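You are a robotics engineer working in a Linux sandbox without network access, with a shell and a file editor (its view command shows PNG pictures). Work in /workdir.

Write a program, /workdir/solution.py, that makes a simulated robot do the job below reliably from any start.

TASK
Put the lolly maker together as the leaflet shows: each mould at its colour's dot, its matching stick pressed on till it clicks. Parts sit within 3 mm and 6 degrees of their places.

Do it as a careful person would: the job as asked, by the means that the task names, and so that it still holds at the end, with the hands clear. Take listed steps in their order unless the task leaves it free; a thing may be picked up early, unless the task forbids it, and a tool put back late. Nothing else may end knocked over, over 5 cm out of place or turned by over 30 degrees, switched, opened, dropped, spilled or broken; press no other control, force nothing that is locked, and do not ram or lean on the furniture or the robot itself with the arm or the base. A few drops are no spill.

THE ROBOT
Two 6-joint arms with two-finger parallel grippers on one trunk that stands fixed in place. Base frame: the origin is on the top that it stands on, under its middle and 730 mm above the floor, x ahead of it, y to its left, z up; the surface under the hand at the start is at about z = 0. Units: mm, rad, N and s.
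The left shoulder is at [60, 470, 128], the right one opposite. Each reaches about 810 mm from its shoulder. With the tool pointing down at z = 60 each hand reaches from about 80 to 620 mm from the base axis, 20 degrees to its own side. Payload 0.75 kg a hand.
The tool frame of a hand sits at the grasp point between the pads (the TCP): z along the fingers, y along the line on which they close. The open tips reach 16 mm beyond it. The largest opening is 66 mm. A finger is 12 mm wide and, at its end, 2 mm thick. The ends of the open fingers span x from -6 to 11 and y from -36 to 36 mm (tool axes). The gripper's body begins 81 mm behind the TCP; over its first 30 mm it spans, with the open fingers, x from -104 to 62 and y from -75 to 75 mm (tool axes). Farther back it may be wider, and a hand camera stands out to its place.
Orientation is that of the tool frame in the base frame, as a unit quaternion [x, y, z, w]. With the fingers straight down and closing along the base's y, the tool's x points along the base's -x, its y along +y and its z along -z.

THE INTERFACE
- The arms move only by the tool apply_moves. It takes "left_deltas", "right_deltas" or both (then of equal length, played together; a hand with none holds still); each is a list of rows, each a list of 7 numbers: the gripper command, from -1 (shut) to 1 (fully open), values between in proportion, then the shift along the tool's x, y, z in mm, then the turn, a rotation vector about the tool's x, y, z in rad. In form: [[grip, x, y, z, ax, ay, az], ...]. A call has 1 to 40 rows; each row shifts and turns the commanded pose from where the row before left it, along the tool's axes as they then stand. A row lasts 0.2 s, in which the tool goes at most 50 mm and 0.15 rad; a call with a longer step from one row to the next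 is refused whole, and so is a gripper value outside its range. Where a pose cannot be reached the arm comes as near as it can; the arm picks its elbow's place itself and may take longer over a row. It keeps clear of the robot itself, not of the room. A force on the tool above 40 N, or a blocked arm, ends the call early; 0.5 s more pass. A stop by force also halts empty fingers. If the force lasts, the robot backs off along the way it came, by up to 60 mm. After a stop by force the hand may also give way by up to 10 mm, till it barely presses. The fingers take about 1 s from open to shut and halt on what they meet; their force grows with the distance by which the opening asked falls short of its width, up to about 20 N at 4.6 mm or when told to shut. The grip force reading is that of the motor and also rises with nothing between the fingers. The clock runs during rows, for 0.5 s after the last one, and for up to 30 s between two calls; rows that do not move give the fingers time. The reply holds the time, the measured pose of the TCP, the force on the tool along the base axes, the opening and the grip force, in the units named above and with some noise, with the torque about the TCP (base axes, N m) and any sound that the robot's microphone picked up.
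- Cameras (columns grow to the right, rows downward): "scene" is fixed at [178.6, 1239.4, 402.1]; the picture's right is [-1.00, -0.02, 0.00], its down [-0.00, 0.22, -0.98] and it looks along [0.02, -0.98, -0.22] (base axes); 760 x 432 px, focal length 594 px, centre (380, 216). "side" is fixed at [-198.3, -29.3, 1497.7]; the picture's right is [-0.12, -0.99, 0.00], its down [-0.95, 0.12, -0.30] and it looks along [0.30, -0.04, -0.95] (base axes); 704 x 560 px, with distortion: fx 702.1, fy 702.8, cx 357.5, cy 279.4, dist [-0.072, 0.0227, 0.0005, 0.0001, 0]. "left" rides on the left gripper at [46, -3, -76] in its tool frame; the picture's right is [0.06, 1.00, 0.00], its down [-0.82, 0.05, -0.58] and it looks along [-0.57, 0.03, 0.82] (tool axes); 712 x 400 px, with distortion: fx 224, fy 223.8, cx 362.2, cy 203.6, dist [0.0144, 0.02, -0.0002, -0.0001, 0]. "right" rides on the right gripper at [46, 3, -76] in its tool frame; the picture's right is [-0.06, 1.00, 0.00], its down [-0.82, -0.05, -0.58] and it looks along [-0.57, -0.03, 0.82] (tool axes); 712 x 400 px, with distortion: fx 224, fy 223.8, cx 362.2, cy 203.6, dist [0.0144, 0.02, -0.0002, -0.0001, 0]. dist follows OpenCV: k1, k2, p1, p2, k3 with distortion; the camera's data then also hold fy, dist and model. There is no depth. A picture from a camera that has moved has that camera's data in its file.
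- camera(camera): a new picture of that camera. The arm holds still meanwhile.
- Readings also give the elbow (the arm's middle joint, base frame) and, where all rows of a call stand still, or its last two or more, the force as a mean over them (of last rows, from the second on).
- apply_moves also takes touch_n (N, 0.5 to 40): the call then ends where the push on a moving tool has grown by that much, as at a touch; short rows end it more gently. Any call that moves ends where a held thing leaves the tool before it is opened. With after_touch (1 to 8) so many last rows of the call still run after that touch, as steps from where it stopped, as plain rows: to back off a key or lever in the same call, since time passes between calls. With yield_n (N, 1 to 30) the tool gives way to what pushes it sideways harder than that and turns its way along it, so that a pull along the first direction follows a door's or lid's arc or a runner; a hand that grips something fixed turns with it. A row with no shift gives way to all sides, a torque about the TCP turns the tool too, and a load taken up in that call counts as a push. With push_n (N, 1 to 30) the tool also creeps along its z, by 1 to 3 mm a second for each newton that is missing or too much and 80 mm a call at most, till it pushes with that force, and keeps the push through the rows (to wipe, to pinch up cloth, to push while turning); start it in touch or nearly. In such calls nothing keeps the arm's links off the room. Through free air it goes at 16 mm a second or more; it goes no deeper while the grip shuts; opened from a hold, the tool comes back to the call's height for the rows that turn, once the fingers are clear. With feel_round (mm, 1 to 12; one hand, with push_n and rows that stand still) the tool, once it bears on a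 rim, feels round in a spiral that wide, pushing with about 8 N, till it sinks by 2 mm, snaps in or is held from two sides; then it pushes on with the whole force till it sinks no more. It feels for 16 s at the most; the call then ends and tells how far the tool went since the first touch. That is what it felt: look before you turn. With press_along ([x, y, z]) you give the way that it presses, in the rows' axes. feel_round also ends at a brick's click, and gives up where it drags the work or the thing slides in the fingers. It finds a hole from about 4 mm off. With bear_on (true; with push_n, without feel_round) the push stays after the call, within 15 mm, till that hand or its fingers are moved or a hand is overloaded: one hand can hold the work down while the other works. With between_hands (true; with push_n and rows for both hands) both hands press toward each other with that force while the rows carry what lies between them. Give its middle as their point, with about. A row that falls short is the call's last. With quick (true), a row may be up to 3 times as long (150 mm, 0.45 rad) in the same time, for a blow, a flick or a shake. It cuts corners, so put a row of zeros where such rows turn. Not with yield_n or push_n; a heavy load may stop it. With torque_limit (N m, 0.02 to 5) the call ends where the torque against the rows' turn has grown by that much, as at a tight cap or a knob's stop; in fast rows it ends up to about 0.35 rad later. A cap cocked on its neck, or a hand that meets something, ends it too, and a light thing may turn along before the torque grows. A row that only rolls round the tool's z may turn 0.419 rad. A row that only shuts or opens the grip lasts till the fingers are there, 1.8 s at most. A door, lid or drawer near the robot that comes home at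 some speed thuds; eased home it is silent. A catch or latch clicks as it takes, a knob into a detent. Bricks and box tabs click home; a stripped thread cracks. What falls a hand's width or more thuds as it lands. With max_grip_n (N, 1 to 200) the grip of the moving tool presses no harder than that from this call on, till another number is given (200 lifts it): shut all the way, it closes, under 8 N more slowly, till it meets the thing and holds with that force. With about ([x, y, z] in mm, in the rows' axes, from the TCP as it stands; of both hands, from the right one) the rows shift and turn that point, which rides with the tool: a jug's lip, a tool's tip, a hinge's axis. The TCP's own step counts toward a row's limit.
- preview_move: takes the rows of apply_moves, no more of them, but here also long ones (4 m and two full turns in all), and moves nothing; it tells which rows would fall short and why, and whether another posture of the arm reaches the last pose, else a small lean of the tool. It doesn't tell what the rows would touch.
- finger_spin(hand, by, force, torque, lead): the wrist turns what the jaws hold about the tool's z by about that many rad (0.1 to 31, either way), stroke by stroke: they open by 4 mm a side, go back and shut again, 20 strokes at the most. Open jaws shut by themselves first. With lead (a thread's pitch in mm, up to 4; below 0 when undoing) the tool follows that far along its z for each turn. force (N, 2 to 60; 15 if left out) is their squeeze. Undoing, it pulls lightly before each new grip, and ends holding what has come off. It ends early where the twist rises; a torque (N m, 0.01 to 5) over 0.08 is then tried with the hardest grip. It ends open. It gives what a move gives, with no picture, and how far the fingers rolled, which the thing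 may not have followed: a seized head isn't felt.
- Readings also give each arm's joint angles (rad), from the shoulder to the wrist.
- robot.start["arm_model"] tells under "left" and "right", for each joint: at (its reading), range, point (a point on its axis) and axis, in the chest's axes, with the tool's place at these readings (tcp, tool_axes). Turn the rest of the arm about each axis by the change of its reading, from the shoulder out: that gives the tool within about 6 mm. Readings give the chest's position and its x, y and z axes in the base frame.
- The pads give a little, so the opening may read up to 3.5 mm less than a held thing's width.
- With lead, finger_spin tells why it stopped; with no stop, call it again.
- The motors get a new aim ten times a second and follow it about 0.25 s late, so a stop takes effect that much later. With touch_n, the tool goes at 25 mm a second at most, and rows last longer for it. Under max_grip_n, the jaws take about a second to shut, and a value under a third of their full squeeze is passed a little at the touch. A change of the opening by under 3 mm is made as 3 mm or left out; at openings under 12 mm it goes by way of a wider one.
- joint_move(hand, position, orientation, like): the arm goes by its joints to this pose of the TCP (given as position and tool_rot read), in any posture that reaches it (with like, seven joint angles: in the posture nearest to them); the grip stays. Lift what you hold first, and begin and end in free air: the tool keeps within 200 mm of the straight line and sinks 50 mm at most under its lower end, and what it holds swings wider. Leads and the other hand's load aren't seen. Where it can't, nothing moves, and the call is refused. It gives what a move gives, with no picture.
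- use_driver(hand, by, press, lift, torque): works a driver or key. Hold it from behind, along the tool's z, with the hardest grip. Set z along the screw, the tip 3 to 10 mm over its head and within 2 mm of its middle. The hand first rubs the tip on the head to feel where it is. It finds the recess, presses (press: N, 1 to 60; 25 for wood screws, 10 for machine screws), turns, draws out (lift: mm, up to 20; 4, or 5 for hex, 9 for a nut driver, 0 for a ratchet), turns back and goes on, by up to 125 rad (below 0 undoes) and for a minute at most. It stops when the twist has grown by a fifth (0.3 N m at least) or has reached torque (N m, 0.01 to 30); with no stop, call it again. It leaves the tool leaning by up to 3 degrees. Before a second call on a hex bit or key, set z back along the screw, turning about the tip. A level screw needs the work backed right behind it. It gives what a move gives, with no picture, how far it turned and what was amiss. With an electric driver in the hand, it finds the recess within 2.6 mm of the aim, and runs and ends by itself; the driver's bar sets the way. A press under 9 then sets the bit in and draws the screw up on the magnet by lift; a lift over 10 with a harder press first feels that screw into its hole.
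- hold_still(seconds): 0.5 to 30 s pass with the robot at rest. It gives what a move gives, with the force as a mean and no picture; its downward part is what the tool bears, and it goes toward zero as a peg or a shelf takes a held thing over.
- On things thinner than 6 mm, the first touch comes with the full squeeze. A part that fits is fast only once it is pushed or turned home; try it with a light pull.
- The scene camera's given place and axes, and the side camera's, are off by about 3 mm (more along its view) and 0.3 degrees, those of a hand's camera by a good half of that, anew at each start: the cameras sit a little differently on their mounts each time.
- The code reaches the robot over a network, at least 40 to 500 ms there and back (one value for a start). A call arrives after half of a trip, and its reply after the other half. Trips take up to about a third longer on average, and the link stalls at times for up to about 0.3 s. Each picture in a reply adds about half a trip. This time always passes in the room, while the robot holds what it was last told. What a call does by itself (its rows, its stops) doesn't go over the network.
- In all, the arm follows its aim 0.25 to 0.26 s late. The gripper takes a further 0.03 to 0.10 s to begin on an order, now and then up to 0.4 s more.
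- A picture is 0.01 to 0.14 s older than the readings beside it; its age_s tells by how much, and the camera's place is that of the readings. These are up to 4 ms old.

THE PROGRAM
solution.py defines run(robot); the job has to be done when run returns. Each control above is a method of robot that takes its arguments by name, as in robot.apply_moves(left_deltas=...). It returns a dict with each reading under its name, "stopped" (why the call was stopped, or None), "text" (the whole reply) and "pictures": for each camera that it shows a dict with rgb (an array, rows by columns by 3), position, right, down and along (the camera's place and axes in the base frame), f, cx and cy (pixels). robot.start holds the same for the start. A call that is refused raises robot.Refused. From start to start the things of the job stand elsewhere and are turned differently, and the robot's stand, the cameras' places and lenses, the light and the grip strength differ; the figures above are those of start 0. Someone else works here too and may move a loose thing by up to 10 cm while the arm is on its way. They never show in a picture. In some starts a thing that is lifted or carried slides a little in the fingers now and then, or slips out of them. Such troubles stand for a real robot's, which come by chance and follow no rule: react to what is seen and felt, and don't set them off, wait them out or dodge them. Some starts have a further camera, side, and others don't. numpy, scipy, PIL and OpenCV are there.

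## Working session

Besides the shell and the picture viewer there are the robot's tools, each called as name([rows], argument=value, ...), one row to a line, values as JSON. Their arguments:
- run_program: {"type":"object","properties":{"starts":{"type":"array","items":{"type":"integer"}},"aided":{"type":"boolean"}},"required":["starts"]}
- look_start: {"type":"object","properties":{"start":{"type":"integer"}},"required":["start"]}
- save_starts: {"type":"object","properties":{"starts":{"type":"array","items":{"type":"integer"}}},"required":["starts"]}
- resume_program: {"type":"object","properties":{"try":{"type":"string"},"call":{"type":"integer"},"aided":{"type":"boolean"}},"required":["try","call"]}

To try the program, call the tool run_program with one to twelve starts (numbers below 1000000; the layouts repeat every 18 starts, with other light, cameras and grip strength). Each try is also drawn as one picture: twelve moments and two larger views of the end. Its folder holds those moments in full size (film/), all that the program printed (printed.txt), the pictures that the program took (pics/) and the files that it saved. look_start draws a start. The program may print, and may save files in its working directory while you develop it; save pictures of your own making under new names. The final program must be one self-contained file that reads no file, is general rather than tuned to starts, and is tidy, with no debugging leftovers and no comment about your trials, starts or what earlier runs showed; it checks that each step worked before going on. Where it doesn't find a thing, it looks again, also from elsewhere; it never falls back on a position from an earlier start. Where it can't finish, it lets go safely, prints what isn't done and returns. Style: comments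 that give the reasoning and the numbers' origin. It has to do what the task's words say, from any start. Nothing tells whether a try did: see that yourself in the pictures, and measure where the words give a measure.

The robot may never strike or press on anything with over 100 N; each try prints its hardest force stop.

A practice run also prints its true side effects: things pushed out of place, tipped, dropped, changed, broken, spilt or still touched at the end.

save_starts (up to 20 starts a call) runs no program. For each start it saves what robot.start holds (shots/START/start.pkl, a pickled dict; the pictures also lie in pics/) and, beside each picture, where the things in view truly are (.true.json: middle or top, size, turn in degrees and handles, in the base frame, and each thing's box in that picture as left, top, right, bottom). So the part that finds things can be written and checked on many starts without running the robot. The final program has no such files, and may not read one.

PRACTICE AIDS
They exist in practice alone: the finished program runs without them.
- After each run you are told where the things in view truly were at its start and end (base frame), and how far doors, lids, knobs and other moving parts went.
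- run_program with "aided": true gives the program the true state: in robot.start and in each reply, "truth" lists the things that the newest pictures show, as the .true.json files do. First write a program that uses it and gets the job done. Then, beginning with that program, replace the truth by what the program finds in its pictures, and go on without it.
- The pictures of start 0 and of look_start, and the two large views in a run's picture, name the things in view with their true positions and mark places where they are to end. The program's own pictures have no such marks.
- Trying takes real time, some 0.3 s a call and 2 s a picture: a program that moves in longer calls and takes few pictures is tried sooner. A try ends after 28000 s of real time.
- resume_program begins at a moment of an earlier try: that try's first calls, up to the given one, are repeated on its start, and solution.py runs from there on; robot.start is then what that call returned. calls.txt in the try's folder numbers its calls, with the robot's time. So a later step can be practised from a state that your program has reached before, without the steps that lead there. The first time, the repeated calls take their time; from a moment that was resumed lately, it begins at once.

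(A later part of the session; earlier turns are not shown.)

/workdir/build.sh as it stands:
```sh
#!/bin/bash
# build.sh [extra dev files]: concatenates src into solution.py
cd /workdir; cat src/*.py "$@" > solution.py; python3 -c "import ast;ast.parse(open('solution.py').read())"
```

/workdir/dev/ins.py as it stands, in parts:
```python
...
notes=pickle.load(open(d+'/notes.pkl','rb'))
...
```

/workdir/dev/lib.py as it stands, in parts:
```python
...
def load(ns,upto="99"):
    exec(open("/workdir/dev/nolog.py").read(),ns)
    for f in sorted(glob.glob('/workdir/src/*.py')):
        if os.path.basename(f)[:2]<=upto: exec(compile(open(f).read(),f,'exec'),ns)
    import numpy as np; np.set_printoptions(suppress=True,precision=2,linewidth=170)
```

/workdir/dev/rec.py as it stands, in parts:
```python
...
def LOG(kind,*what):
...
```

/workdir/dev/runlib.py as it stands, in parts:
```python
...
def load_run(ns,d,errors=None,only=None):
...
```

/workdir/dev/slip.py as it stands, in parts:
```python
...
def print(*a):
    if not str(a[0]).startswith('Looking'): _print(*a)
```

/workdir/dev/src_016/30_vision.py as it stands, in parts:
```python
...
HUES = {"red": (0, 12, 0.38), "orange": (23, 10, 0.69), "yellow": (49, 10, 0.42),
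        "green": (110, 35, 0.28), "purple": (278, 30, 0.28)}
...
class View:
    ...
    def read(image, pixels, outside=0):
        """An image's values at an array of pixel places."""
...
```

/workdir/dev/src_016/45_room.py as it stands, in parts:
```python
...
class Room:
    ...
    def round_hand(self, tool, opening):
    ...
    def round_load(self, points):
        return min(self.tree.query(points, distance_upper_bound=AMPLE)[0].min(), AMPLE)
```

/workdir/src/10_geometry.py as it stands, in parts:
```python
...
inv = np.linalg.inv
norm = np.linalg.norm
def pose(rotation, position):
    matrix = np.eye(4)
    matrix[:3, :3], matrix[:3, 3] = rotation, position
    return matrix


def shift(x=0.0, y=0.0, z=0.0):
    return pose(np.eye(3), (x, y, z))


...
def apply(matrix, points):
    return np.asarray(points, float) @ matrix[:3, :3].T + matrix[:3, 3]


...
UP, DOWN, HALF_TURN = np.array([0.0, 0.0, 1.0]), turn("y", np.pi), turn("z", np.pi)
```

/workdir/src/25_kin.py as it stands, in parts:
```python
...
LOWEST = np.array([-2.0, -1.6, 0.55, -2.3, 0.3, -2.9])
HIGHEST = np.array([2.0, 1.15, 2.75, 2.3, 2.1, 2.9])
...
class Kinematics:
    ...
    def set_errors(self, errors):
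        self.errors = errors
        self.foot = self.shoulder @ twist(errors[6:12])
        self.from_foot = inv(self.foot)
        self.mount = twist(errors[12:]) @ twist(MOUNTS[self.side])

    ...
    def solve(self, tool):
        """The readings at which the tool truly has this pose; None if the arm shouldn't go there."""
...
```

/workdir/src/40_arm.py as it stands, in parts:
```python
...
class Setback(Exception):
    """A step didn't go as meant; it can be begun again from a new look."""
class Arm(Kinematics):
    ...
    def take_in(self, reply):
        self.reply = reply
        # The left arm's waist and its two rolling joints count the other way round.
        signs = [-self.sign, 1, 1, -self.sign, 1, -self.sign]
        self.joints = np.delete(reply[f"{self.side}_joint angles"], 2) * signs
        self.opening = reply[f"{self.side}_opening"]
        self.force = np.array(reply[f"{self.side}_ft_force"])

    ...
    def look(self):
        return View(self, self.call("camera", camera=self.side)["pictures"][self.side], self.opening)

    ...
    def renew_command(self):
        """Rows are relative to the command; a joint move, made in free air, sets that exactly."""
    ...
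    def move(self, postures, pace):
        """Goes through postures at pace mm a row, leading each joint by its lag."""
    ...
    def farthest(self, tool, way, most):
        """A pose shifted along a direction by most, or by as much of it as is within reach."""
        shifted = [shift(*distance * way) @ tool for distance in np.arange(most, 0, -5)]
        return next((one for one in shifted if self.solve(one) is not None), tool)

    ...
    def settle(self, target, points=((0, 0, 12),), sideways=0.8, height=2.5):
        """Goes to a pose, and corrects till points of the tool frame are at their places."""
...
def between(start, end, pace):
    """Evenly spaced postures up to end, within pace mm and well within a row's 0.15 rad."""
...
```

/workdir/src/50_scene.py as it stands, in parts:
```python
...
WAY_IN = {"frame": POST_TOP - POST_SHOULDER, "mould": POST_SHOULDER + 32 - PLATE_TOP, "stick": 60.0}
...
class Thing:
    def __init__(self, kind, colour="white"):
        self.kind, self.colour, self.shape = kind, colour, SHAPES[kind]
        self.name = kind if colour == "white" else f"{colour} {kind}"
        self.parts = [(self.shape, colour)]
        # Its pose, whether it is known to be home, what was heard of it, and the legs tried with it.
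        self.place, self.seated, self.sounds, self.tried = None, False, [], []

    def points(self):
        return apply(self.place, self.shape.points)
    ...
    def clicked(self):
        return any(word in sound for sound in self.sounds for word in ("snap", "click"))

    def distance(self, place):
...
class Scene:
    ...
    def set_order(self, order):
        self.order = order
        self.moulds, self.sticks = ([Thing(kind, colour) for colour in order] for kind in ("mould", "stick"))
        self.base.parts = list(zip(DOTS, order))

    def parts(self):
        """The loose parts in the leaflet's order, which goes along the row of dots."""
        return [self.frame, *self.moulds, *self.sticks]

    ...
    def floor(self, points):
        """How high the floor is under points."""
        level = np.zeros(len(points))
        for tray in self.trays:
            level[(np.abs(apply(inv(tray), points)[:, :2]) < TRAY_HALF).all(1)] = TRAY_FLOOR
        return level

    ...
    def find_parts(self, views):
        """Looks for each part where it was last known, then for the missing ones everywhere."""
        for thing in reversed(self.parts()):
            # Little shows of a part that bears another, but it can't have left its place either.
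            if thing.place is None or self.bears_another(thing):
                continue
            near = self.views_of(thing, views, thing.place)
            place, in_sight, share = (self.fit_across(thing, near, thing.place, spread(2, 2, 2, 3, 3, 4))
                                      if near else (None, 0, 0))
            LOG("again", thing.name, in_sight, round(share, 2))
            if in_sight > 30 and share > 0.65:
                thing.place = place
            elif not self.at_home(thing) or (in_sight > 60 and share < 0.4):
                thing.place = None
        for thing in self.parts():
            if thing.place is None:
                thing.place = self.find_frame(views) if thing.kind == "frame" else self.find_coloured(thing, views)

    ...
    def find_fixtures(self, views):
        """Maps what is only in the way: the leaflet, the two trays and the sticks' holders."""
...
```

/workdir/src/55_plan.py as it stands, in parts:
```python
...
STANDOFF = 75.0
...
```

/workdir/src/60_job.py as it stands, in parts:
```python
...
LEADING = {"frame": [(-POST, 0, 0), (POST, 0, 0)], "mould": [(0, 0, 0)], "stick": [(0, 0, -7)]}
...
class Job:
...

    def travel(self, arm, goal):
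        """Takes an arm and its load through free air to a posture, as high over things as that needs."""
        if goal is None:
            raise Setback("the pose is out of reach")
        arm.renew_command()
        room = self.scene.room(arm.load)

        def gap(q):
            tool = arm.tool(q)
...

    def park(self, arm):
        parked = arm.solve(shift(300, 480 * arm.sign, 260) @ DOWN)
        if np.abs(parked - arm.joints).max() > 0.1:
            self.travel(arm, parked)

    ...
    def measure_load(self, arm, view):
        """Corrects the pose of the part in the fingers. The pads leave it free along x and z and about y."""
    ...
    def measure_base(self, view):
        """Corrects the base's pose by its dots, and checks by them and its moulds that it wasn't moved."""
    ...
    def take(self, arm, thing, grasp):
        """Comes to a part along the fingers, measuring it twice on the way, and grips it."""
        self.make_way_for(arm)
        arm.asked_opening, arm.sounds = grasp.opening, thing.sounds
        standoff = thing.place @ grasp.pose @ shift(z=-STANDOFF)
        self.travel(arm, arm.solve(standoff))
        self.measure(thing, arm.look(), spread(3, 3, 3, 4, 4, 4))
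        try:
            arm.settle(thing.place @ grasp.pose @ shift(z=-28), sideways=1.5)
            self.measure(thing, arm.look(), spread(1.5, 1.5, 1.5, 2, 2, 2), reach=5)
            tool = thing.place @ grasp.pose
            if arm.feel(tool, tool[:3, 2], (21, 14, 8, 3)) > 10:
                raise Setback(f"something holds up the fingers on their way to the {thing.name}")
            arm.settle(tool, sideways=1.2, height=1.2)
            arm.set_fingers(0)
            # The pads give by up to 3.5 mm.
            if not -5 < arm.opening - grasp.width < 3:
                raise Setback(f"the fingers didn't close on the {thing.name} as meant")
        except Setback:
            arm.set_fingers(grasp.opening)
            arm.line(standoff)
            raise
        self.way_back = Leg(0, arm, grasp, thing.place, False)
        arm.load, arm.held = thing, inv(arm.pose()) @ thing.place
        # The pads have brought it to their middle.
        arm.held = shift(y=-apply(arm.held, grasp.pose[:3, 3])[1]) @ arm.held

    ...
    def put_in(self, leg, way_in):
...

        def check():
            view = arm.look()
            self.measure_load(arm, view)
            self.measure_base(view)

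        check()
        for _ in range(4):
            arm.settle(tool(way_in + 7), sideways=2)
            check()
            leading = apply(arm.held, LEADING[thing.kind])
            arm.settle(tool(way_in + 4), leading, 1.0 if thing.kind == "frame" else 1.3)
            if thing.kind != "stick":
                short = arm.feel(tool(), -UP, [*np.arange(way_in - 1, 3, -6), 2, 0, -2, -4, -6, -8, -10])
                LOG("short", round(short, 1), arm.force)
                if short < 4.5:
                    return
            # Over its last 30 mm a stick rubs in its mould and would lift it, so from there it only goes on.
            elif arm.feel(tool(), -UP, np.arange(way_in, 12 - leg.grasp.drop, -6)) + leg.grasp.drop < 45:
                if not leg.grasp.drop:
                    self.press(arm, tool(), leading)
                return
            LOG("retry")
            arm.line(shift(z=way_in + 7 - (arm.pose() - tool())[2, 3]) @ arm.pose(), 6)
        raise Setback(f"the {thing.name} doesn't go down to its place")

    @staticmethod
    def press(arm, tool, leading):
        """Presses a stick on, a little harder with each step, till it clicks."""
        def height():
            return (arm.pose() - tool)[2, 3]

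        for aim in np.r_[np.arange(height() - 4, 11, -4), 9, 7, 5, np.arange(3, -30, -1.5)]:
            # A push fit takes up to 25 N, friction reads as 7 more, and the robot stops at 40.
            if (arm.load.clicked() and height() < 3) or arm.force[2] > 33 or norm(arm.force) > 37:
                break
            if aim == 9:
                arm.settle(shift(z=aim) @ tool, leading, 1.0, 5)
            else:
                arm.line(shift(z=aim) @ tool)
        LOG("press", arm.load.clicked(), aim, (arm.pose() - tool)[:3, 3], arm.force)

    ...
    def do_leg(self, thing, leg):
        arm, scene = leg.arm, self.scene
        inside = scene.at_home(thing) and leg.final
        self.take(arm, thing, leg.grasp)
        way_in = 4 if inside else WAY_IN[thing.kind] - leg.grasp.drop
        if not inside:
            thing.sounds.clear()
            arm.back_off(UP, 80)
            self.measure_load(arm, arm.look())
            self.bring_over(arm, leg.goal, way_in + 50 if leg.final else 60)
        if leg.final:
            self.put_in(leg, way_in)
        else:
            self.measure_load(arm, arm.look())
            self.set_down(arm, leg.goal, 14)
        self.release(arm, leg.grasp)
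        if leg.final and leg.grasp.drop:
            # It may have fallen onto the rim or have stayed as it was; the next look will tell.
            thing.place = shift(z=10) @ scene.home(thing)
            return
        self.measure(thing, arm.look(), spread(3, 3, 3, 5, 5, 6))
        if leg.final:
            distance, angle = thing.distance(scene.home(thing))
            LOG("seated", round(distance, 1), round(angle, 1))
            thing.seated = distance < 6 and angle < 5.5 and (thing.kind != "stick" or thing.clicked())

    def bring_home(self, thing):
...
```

```bash
cd /workdir && python3 dev/ins.py runs/017_start13 130 139 m | cut -c1-150 | grep -v " settle"; echo; python3 dev/ins.py runs/017_start13 186 203 m | cut -c1-150 | grep -v -E " settle|again"; echo;  python3 dev/ins.py runs/017_start14 570 579 m | cut -c1-150 | grep -v -E " settle|again"; echo; python3 dev/ins.py runs/017_start9 786 795 m | cut -c1-150 | grep -v -E " settle|again"; python3 - <<'EOF'
import pickle,numpy as np
np.set_printoptions(precision=2,suppress=True)
for d,lo,hi in (('13',100,290),('14',540,580),('9',770,795)):
    for k,w,i in pickle.load(open(f'/workdir/runs/017_start{d}/notes.pkl','rb')):
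        if k=='leg' and lo<=i<=hi: print(d,i,w[:4],w[4][:3,3],w[4][:3,0],'tool z',(w[4]@w[5])[:3,2],'x',(w[4]@w[5])[:3,0])
EOF
```

```text
130   r rows26 [124.9  57.9 111. ] F[ -3. -23.  -3.] o66.0 g0.1  
131 fit frame n699 sh0.98 moved 1.2/0.6 z-2.4 1.6,-0.1,-2.4 ax0.4 ro0.6
132   r rows7 [119.6  61.8  60.4] F[1. 4. 6.] o66.0 g0.0  
133   r rows2 [121.2  61.6  58.4] F[-0.  5.  6.] o66.0 g0.1  
134   r rows3 [122.9  62.   60.2] F[ 1. 14. -5.] o66.0 g0.2  
135 fit frame n790 sh0.05 moved 2.1/1.0 z-3.9 3.1,-92.0,-3.9 ax0.9 ro0.7
136   r rows3 [123.4  62.   60.2] F[ 1. 15. -4.] o66.0 g0.0  
137   r rows7 [123.8  62.8 108.7] F[ 0. -2. -9.] o66.0 g0.1  
138 setback the frame isn't where it was expected
138   r rows11 [121.7  62.2 183.9] F[ -3. -32. -12.] o66.0 g0.1  
139   r rows7 [198.7 -89.7 225.3] F[10. 18.  5.] o66.0 g0.1  

186   l rows4 [371.4 510.1 224.2] F[14.  2.  6.] o66.0 g0.2  
188 frames [np.float64(0.12), np.float64(0.93), np.float64(0.5), np.float64(0.42)]
188 missing []
188 LEG frame Lx0 8.2 False
188   l rows23 [115.9 151.2 111.4] F[ 0. -1.  6.] o66.0 g0.1  
189 fit frame n694 sh0.88 moved 1.3/0.2 z-1.9 -0.7,-0.8,-1.9 ax0.4 ro0.4
190   l rows7 [113.4 151.4  62.9] F[ 1. -1.  7.] o66.0 g0.0  
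191 fit frame n797 sh0.85 moved 0.6/0.2 z-2.2 -0.4,-0.5,-2.2 ax0.2 ro0.2
192   l rows2 [114.4 150.3  55.2] F[-2. -1.  6.] o66.0 g0.1  
193   l rows1 [114.4 151.9  46.2] F[-0. -2.  7.] o66.0 g0.1  
194   l rows1 [114.6 151.3  40.3] F[ 0. -2.  6.] o66.0 g0.0  
195   l rows1 [114.8 150.2  36.3] F[ 0. -3.  6.] o66.0 g0.0  
196   l rows1 [114.7 150.4  32.9] F[ 1. -2.  6.] o66.0 g0.0  
197   l rows3 [114.7 150.6  32.3] F[-0.  0.  9.] o57.8 g32.7  
198   l rows12 [115.  152.9 108.1] F[ -0.  -0. -11.] o57.8 g32.0  
199 fit frame n694 sh0.70 moved 0.5/0.7 z73.7 -1.2,-0.6,-2.3 ax0.7 ro0.7
200 setback there is no clear way
200   l rows10 [114.1 153.8 187. ] F[  1.  -1. -10.] o57.8 g32.6  
201   l rows3 [112.8 151.2 142.2] F[ 0. -1.  6.] o57.8 g33.4  
202   l rows4 [114.5 150.5 104.8] F[ 0. -2.  6.] o57.8 g32.7  
203   l rows2 [114.3 151.5  98.7] F[ 2. -3.  6.] o57.8 g33.5  

570   r rows2 [ 96.  -69.7  31.6] F[ -0. -11.   5.] o54.8 g0.0  
571   r rows1 [ 98.4 -66.4  27.4] F[  1. -11.   5.] o54.8 g0.0  
572   r rows1 [101.3 -61.9  24.2] F[ -0. -10.   6.] o54.8 g0.0  
573   r rows1 [101.9 -59.8  22.4] F[ 1. -9.  6.] o54.8 g0.1  
574   r rows3 [102.6 -59.7  21.8] F[-1. -6.  2.] o42.0 g32.9  
575   r rows13 [103.4 -60.5 100. ] F[ -1.   2. -10.] o42.0 g32.5  
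576 fit green mould n78 sh1.00 moved 0.6/0.6 z86.3 2.1,2.0,-0.3 ax169.9 ro0.2
577 setback there is no clear way
577   r rows11 [104.3 -61.3 178. ] F[ 0.  3. -9.] o42.0 g32.6  
578   r rows5 [103.4 -60.7 131.7] F[ 1. -2.  4.] o42.0 g33.0  
579   r rows4 [103.3 -61.4  93.6] F[-2.  1.  6.] o42.0 g32.7  

786   r rows1 [217.2 -37.5  31.5] F[2. 4. 6.] o11.5 g33.2  
787   r rows1 [217.  -38.   31.1] F[0. 0. 7.] o11.5 g33.0  
788   r rows1 [216.6 -38.8  27. ] F[-1. -5.  5.] o11.5 g33.0  
789   r rows1 [216.8 -38.4  26.9] F[2. 3. 8.] o11.5 g33.0  
790   r rows3 [215.7 -38.6  24.6] F[2. 4. 5.] o24.6 g0.1  
791   r rows11 [230.5 -29.7  96. ] F[-2. -2. -8.] o24.6 g0.0  
792 fit red stick n119 sh0.99 moved 7.7/1.3 z15.6 2.1,0.7,-1.3 ax0.8 ro0.6
793 LEG red stick Ry63 14.1 True
793 setback there is no clear way
793   r rows10 [230.9 -29.8 177.8] F[-2. -4. -8.] o35.5 g0.1  
794   r rows6 [197.8 -88.9 222.7] F[10. 18.  5.] o65.6 g0.0  
13 100 ('frame', 'Lx0', 8.7, False) [120.  60.   0.] [-0.5   0.87  0.  ] tool z [-0. -0. -1.] x [-0.87 -0.5   0.  ]
13 129 ('frame', 'Rx0', 1.0, True) [ 288.54 -147.45   35.88] [ 0.01  1.   -0.  ] tool z [ 0. -0. -1.] x [-1.    0.01 -0.  ]
13 188 ('frame', 'Lx0', 8.2, False) [150.   0.   0.] [-0. -1.  0.] tool z [ 0. -0. -1.] x [-1.  0. -0.]
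13 271 ('frame', 'Lx0', 9.8, False) [150. -60.   0.] [-0. -1.  0.] tool z [ 0. -0. -1.] x [-1.  0. -0.]
14 563 ('green mould', 'Ry30', 15.9, True) [ 280.5  -148.63   16.19] [-0.01 -1.    0.  ] tool z [-0.   -0.5  -0.87] x [-0.01 -0.87  0.5 ]
9 793 ('red stick', 'Ry63', 14.1, True) [ 271.24 -149.98  113.87] [-0.05  1.   -0.  ] tool z [-0.05  0.89 -0.45] x [ 0.02 -0.45 -0.89]
```

```bash
cd /workdir && python3 - <<'EOF'
import pickle,numpy as np
log=pickle.load(open('runs/017_start11/calls.pkl','rb'))
print(log[0][2]['arm_model']['left']['range'])
for i in range(249,258):
    n,kw,r=log[i]; print(i,n,len(kw.get('left_deltas',[])),r.get('left_joint angles'),r.get('left_position'),r.get('left_ft_force'),[l[60:] for l in r['text'].split('\n') if 'reach' in l])
EOF
```

```text
[[-3.05433, 3.05433], [-1.81514, 1.22173], [0.0, 0.0], [0.03491, 3.10669], [-3.05433, 3.05433], [-1.8326, 2.19911], [-3.05433, 3.05433]]
249 apply_moves 1 [0.908, 0.363, 0.0, 2.093, 2.22, 0.806, -2.559] [282.0, -0.4, 104.3] [6.2, -5.6, 6.8] []
250 apply_moves 1 [0.906, 0.379, 0.0, 2.093, 2.231, 0.824, -2.576] [281.7, -0.7, 98.8] [4.4, -5.4, 7.2] []
251 apply_moves 1 [0.906, 0.398, 0.0, 2.094, 2.244, 0.838, -2.599] [281.6, -1.1, 92.4] [8.3, -6.6, 9.2] []
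252 apply_moves 1 [0.909, 0.398, 0.0, 2.096, 2.255, 0.838, -2.608] [281.3, -1.4, 92.4] [6.9, -2.8, 11.2] []
253 apply_moves 2 [0.909, 0.4, 0.0, 2.096, 2.257, 0.84, -2.609] [281.3, -1.4, 92.3] [5.4, -2.1, 15.2] []
254 apply_moves 1 [0.909, 0.4, 0.0, 2.096, 2.258, 0.84, -2.609] [281.3, -1.5, 92.3] [6.9, -2.2, 7.8] []
255 apply_moves 3 [0.909, 0.4, 0.0, 2.096, 2.26, 0.843, -2.613] [281.3, -1.5, 93.1] [0.5, -1.0, 1.7] ["w 1 (row 1: the arm can't take that pose from this posture; short by 0.0 mm and 0.052 rad)"]
256 apply_moves 14 [0.929, 0.22, 0.0, 2.098, 2.121, 0.728, -2.405] [268.9, 1.5, 154.1] [-0.3, 0.1, -9.6] []
257 joint_move 0 [0.929, 0.222, 0.0, 2.096, 2.117, 0.726, -2.402] [269.1, 1.5, 152.7] [0.9, -0.8, 5.0] []
```

```bash
cd /workdir && python3 - <<'EOF'
def sub(f,a,b,n=1):
    s=open(f).read(); assert s.count(a)==n,(f,a,s.count(a)); open(f,'w').write(s.replace(a,b))
sub('src/50_scene.py','''        return any(word in sound for sound in self.sounds for word in ("snap", "click"))
''','''        """Whether it has clicked in, and not popped out again since."""
        heard = " ".join(self.sounds)
        return max(heard.rfind("snap"), heard.rfind("click")) > heard.rfind("pop")
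''')
sub('src/50_scene.py','''        self.place, self.seated, self.sounds, self.tried = None, False, [], []
''','''        self.place, self.seated, self.sounds, self.tried = None, False, [], []
        self.silent_presses = 0
''')
sub('src/50_scene.py','if in_sight > 30 and share > 0.65:','if in_sight > 30 and share > (0.8 if thing.seated else 0.65):')
s=open('src/60_job.py').read()
a=s.index('    def travel('); b=s.index('    def park(')
s=s[:a]+'''    def detours(self, arm, goal):
        """Pairs of postures by which to go to a goal, from the straight way to ever wider ones."""
        def raised(q, lift):
            # Straight up, and by leaning the shoulder back, which goes at any reach.
            over = arm.solve(shift(z=400 * lift) @ arm.tool(q)) if lift else None
            return [np.maximum(q - [0, lift, 0, 0, 0, 0], LOWEST)] + [over] * (over is not None)

        for lifts in sorted(itertools.product((0, 0.1, 0.22, 0.4), repeat=2), key=sum):
            yield from itertools.product(raised(arm.joints, lifts[0]), raised(goal, lifts[1]))
        # Round the robot's pole, or out of a corner, a way has to be found by chance.
        for width in np.linspace(0.1, 0.4, 200):
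            steps = width * self.random.normal([0, -0.7, -0.3, 0, 0, 0], [0.7, 0.7, 0.7, 1, 1, 1], (2, 6))
            yield np.clip(steps + [arm.joints, goal], LOWEST, HIGHEST)

    def route(self, arm, goal):
        """The postures by which an arm and its load get through free air to a goal."""
        room = self.scene.room(arm.load)

        def gap(q):
            tool = arm.tool(q)
            gap = room.round_hand(tool, arm.opening)
            if arm.load:
                points = apply(tool @ arm.held, arm.load.shape.points[::7])
                gap = min(gap, room.round_load(points), np.min(points[:, 2] - room.floor(points)))
            return gap

        ends = [(arm.tool(q)[:3, 3], gap(q)) for q in (arm.joints, goal)]
        best, best_spare = None, -np.inf
        for count, (first, last) in enumerate(self.detours(arm, goal)):
            corners = [arm.joints, first, last, goal]
            way = [q for a, b in zip(corners, corners[1:]) for q in between(a, b, 15)]
            gaps = np.array([gap(q) for q in way])
            # The room asked for grows from what the two ends have; 25 mm are wished for, 8 needed.
            asked = np.min([0.8 * end_gap + 0.12 * norm([arm.tool(q)[:3, 3] - end for q in way], axis=1)
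                            for end, end_gap in ends], axis=0)
            spare = np.min(gaps - np.minimum(asked, 25))
            if spare > best_spare and np.min(gaps - np.minimum(asked, 8)) > -3:
                best, best_spare = corners, spare
            # The longer the search takes, the less it insists.
            if best_spare > -1 - max(count - 40, 0):
                break
        if best is None:
            raise Setback("there is no clear way")
        return [b for a, b in zip(best, best[1:]) if np.any(a != b)] or [goal]

    def travel(self, arm, goal):
        if goal is None:
            raise Setback("the pose is out of reach")
        arm.renew_command()
        arm.move(self.route(arm, goal), 35)
        if np.abs(arm.joints - goal).max() > 0.05:
            arm.command_known = False
            raise Setback("the arm didn't get where it was sent")

'''+s[b:]
open('src/60_job.py','w').write(s)
sub('src/60_job.py','''        arm.asked_opening, arm.sounds = grasp.opening, thing.sounds
''','''        arm.asked_opening = grasp.opening
        for listener in self.arms:
            listener.sounds = thing.sounds
''')
sub('src/60_job.py','''        def check():
            view = arm.look()
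            self.measure_load(arm, view)
            self.measure_base(view)

        check()
''','''        def check():
            view = arm.look()
            self.measure_load(arm, view)
            self.measure_base(view)

        height = (arm.pose() - tool())[2, 3]
        if thing.kind == "stick" and height < 8:
            # Its plug is in the mould, which guides it better than the little that shows of it could.
            self.measure_base(arm.look())
            arm.settle(tool(max(height, 2)), apply(arm.held, LEADING["stick"]), 1.3)
            self.press(arm, tool())
            return
        check()
''')
sub('src/60_job.py','self.press(arm, tool(), leading)','self.press(arm, tool())')
sub('src/60_job.py','def press(arm, tool, leading):','def press(arm, tool):')
sub('src/60_job.py','''        for aim in np.r_[np.arange(height() - 4, 11, -4), 9, 7, 5, np.arange(3, -30, -1.5)]:
''','''        aims = np.r_[np.arange(height() - 4, 11, -4), 9, 7, 5, np.arange(3, -30, -1.5)]
        for aim in aims[aims < height() + 2]:
''')
sub('src/60_job.py','arm.settle(shift(z=aim) @ tool, leading, 1.0, 5)','arm.settle(shift(z=aim) @ tool, apply(arm.held, LEADING["stick"]), 1.0, 5)')
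sub('src/60_job.py','''        LOG("press", arm''','''        arm.load.silent_presses += not arm.load.clicked()
        LOG("press", arm''')
sub('src/60_job.py','''            thing.seated = distance < 6 and angle < 5.5 and (thing.kind != "stick" or thing.clicked())
''','''            # A stick that is all the way down, and takes two full presses in silence, has clicked unheard.
            fast = thing.kind != "stick" or thing.clicked() or (thing.silent_presses > 1 and distance < 3)
            thing.seated = fast and distance < 6 and angle < 5.5
''')
EOF
cat > dev/r1.py <<'EOF'
# r1.py run call: the route search at a recorded "no clear way"
import sys,time,pickle; sys.path.insert(0,'dev'); import lib,runlib,truth; lib.load(globals(),'60')
d=sys.argv[1]; at=int(sys.argv[2])
notes=pickle.load(open(d+'/notes.pkl','rb')); sv=[n for n in notes if n[0]=='survey' and n[2]<=at][-1]
log=pickle.load(open(d+'/calls.pkl','rb')); cams=[i for i in range(sv[2]) if log[i][0]=='camera'][-24:]
log,arms,views=runlib.load_run(globals(),d,only=cams)
class R: start=log[0][2]
job=Job(R); sc=job.scene; sc.set_order(tuple(HUES)); sc.find_fixtures(list(views.values())); TH={t.name:t for t in [sc.base]+sc.parts()}
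for n,t in TH.items(): t.place=sv[1].get(n)
for k,w,i in notes:
    if sv[2]<=i<=at and k=='fit' and w[0] in TH and w[3]>15 and w[4]>.55 and w[0]!='base': TH[w[0]].place=w[2]
    if i<=at and k=='leg': leg=w; legi=i
arm=job.arms['RL'.index(leg[1][0])]; arm.set_errors(arms[arm.side].errors)
arm.take_in([r for n,kw,r in log[:at] if arm.side+'_joint angles' in r][-1]); th=TH[leg[0]]
if legi>=at-1: goal=arm.solve(th.place@leg[5]@shift(z=-STANDOFF))
else:
    arm.load,arm.held=th,inv(arm.pose())@th.place
    goal=arm.solve(arm.farthest(leg[4]@inv(arm.held),UP,WAY_IN[th.kind]+50 if leg[3] else 60))
cnt=[0]; det=job.detours
def counted(*a):
    for x in det(*a): cnt[0]+=1; yield x
job.detours=counted
print(arm.joints,goal)
for rep in range(4):
    t0=time.time(); cnt[0]=0
    try: print([arm.tool(q)[:3,3].round() for q in job.route(arm,goal)],end=' ')
    except Setback as e: print(e,end=' ')
    print(cnt[0],round(time.time()-t0,1),'s')
EOF
(python3 dev/r1.py runs/017_start13 200; python3 dev/r1.py runs/017_start14 577) > v/a.txt 2>&1 & (python3 dev/r1.py runs/017_start9 793;  python3 dev/r1.py runs/016_start15 1005) > v/b.txt 2>&1; wait; cat v/a.txt v/b.txt
```

```text
[-1.4  -0.03  2.02 -0.02  1.16  1.24] [-1.38  0.47  1.35 -0.01  1.32 -1.37]
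[array([189., 131., 205.]), array([158.,   3., 136.]), array([152.,  -0.,  94.])] 68 2.6 s
[array([214., 122., 173.]), array([211.,  18., 154.]), array([152.,  -0.,  94.])] 60 2.3 s
[array([150.,  95., 256.]), array([205.,  51., 124.]), array([152.,  -0.,  94.])] 110 4.5 s
[array([133., 164., 169.]), array([211.,  48., 122.]), array([152.,  -0.,  94.])] 66 2.6 s
[ 1.78  0.03  2.29 -1.43  0.64  2.04] [ 1.1   0.43  1.17 -0.22  1.97 -0.53]
[array([174., -50., 146.]), array([ 230., -162.,  231.]), array([ 281., -142.,  189.])] 42 1.7 s
[array([107., -58., 127.]), array([ 278., -162.,  242.]), array([ 281., -142.,  189.])] 49 2.2 s
[array([141., -76., 173.]), array([ 290., -127.,  235.]), array([ 281., -142.,  189.])] 44 1.9 s
[array([130., -59., 123.]), array([ 310., -152.,  239.]), array([ 281., -142.,  189.])] 44 2.1 s
[1.14 0.57 1.19 0.12 1.62 0.58] [ 1.82  0.11  2.25 -1.1   0.96 -1.1 ]
[array([187., -37., 105.]), array([ 176., -129.,   63.]), array([ 106., -103.,   69.])] 59 2.5 s
[array([312., -64., 247.]), array([ 169., -156.,   81.]), array([ 106., -103.,   69.])] 78 3.6 s
[array([259., -60., 111.]), array([ 171., -115.,  104.]), array([ 106., -103.,   69.])] 57 2.8 s
[array([360., -69., 186.]), array([ 130., -116.,  126.]), array([ 106., -103.,   69.])] 63 2.9 s
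[ 1.52 -0.13  2.17 -0.09  0.95 -2.59] [1.27 0.74 1.02 0.2  1.94 0.24]
[array([ 136., -150.,  195.]), array([264.,  45., 226.]), array([153., -35.,  84.])] 58 3.6 s
[array([ 151., -147.,  127.]), array([210., -20., 165.]), array([153., -35.,  84.])] 79 4.0 s
[array([ 180., -112.,  181.]), array([196., -16., 114.]), array([153., -35.,  84.])] 48 1.7 s
[array([ 165., -126.,  175.]), array([197., -61., 142.]), array([153., -35.,  84.])] 48 0.8 s
```

```bash
cd /workdir && ./build.sh dev/rec.py
```

```text
(no output)
```

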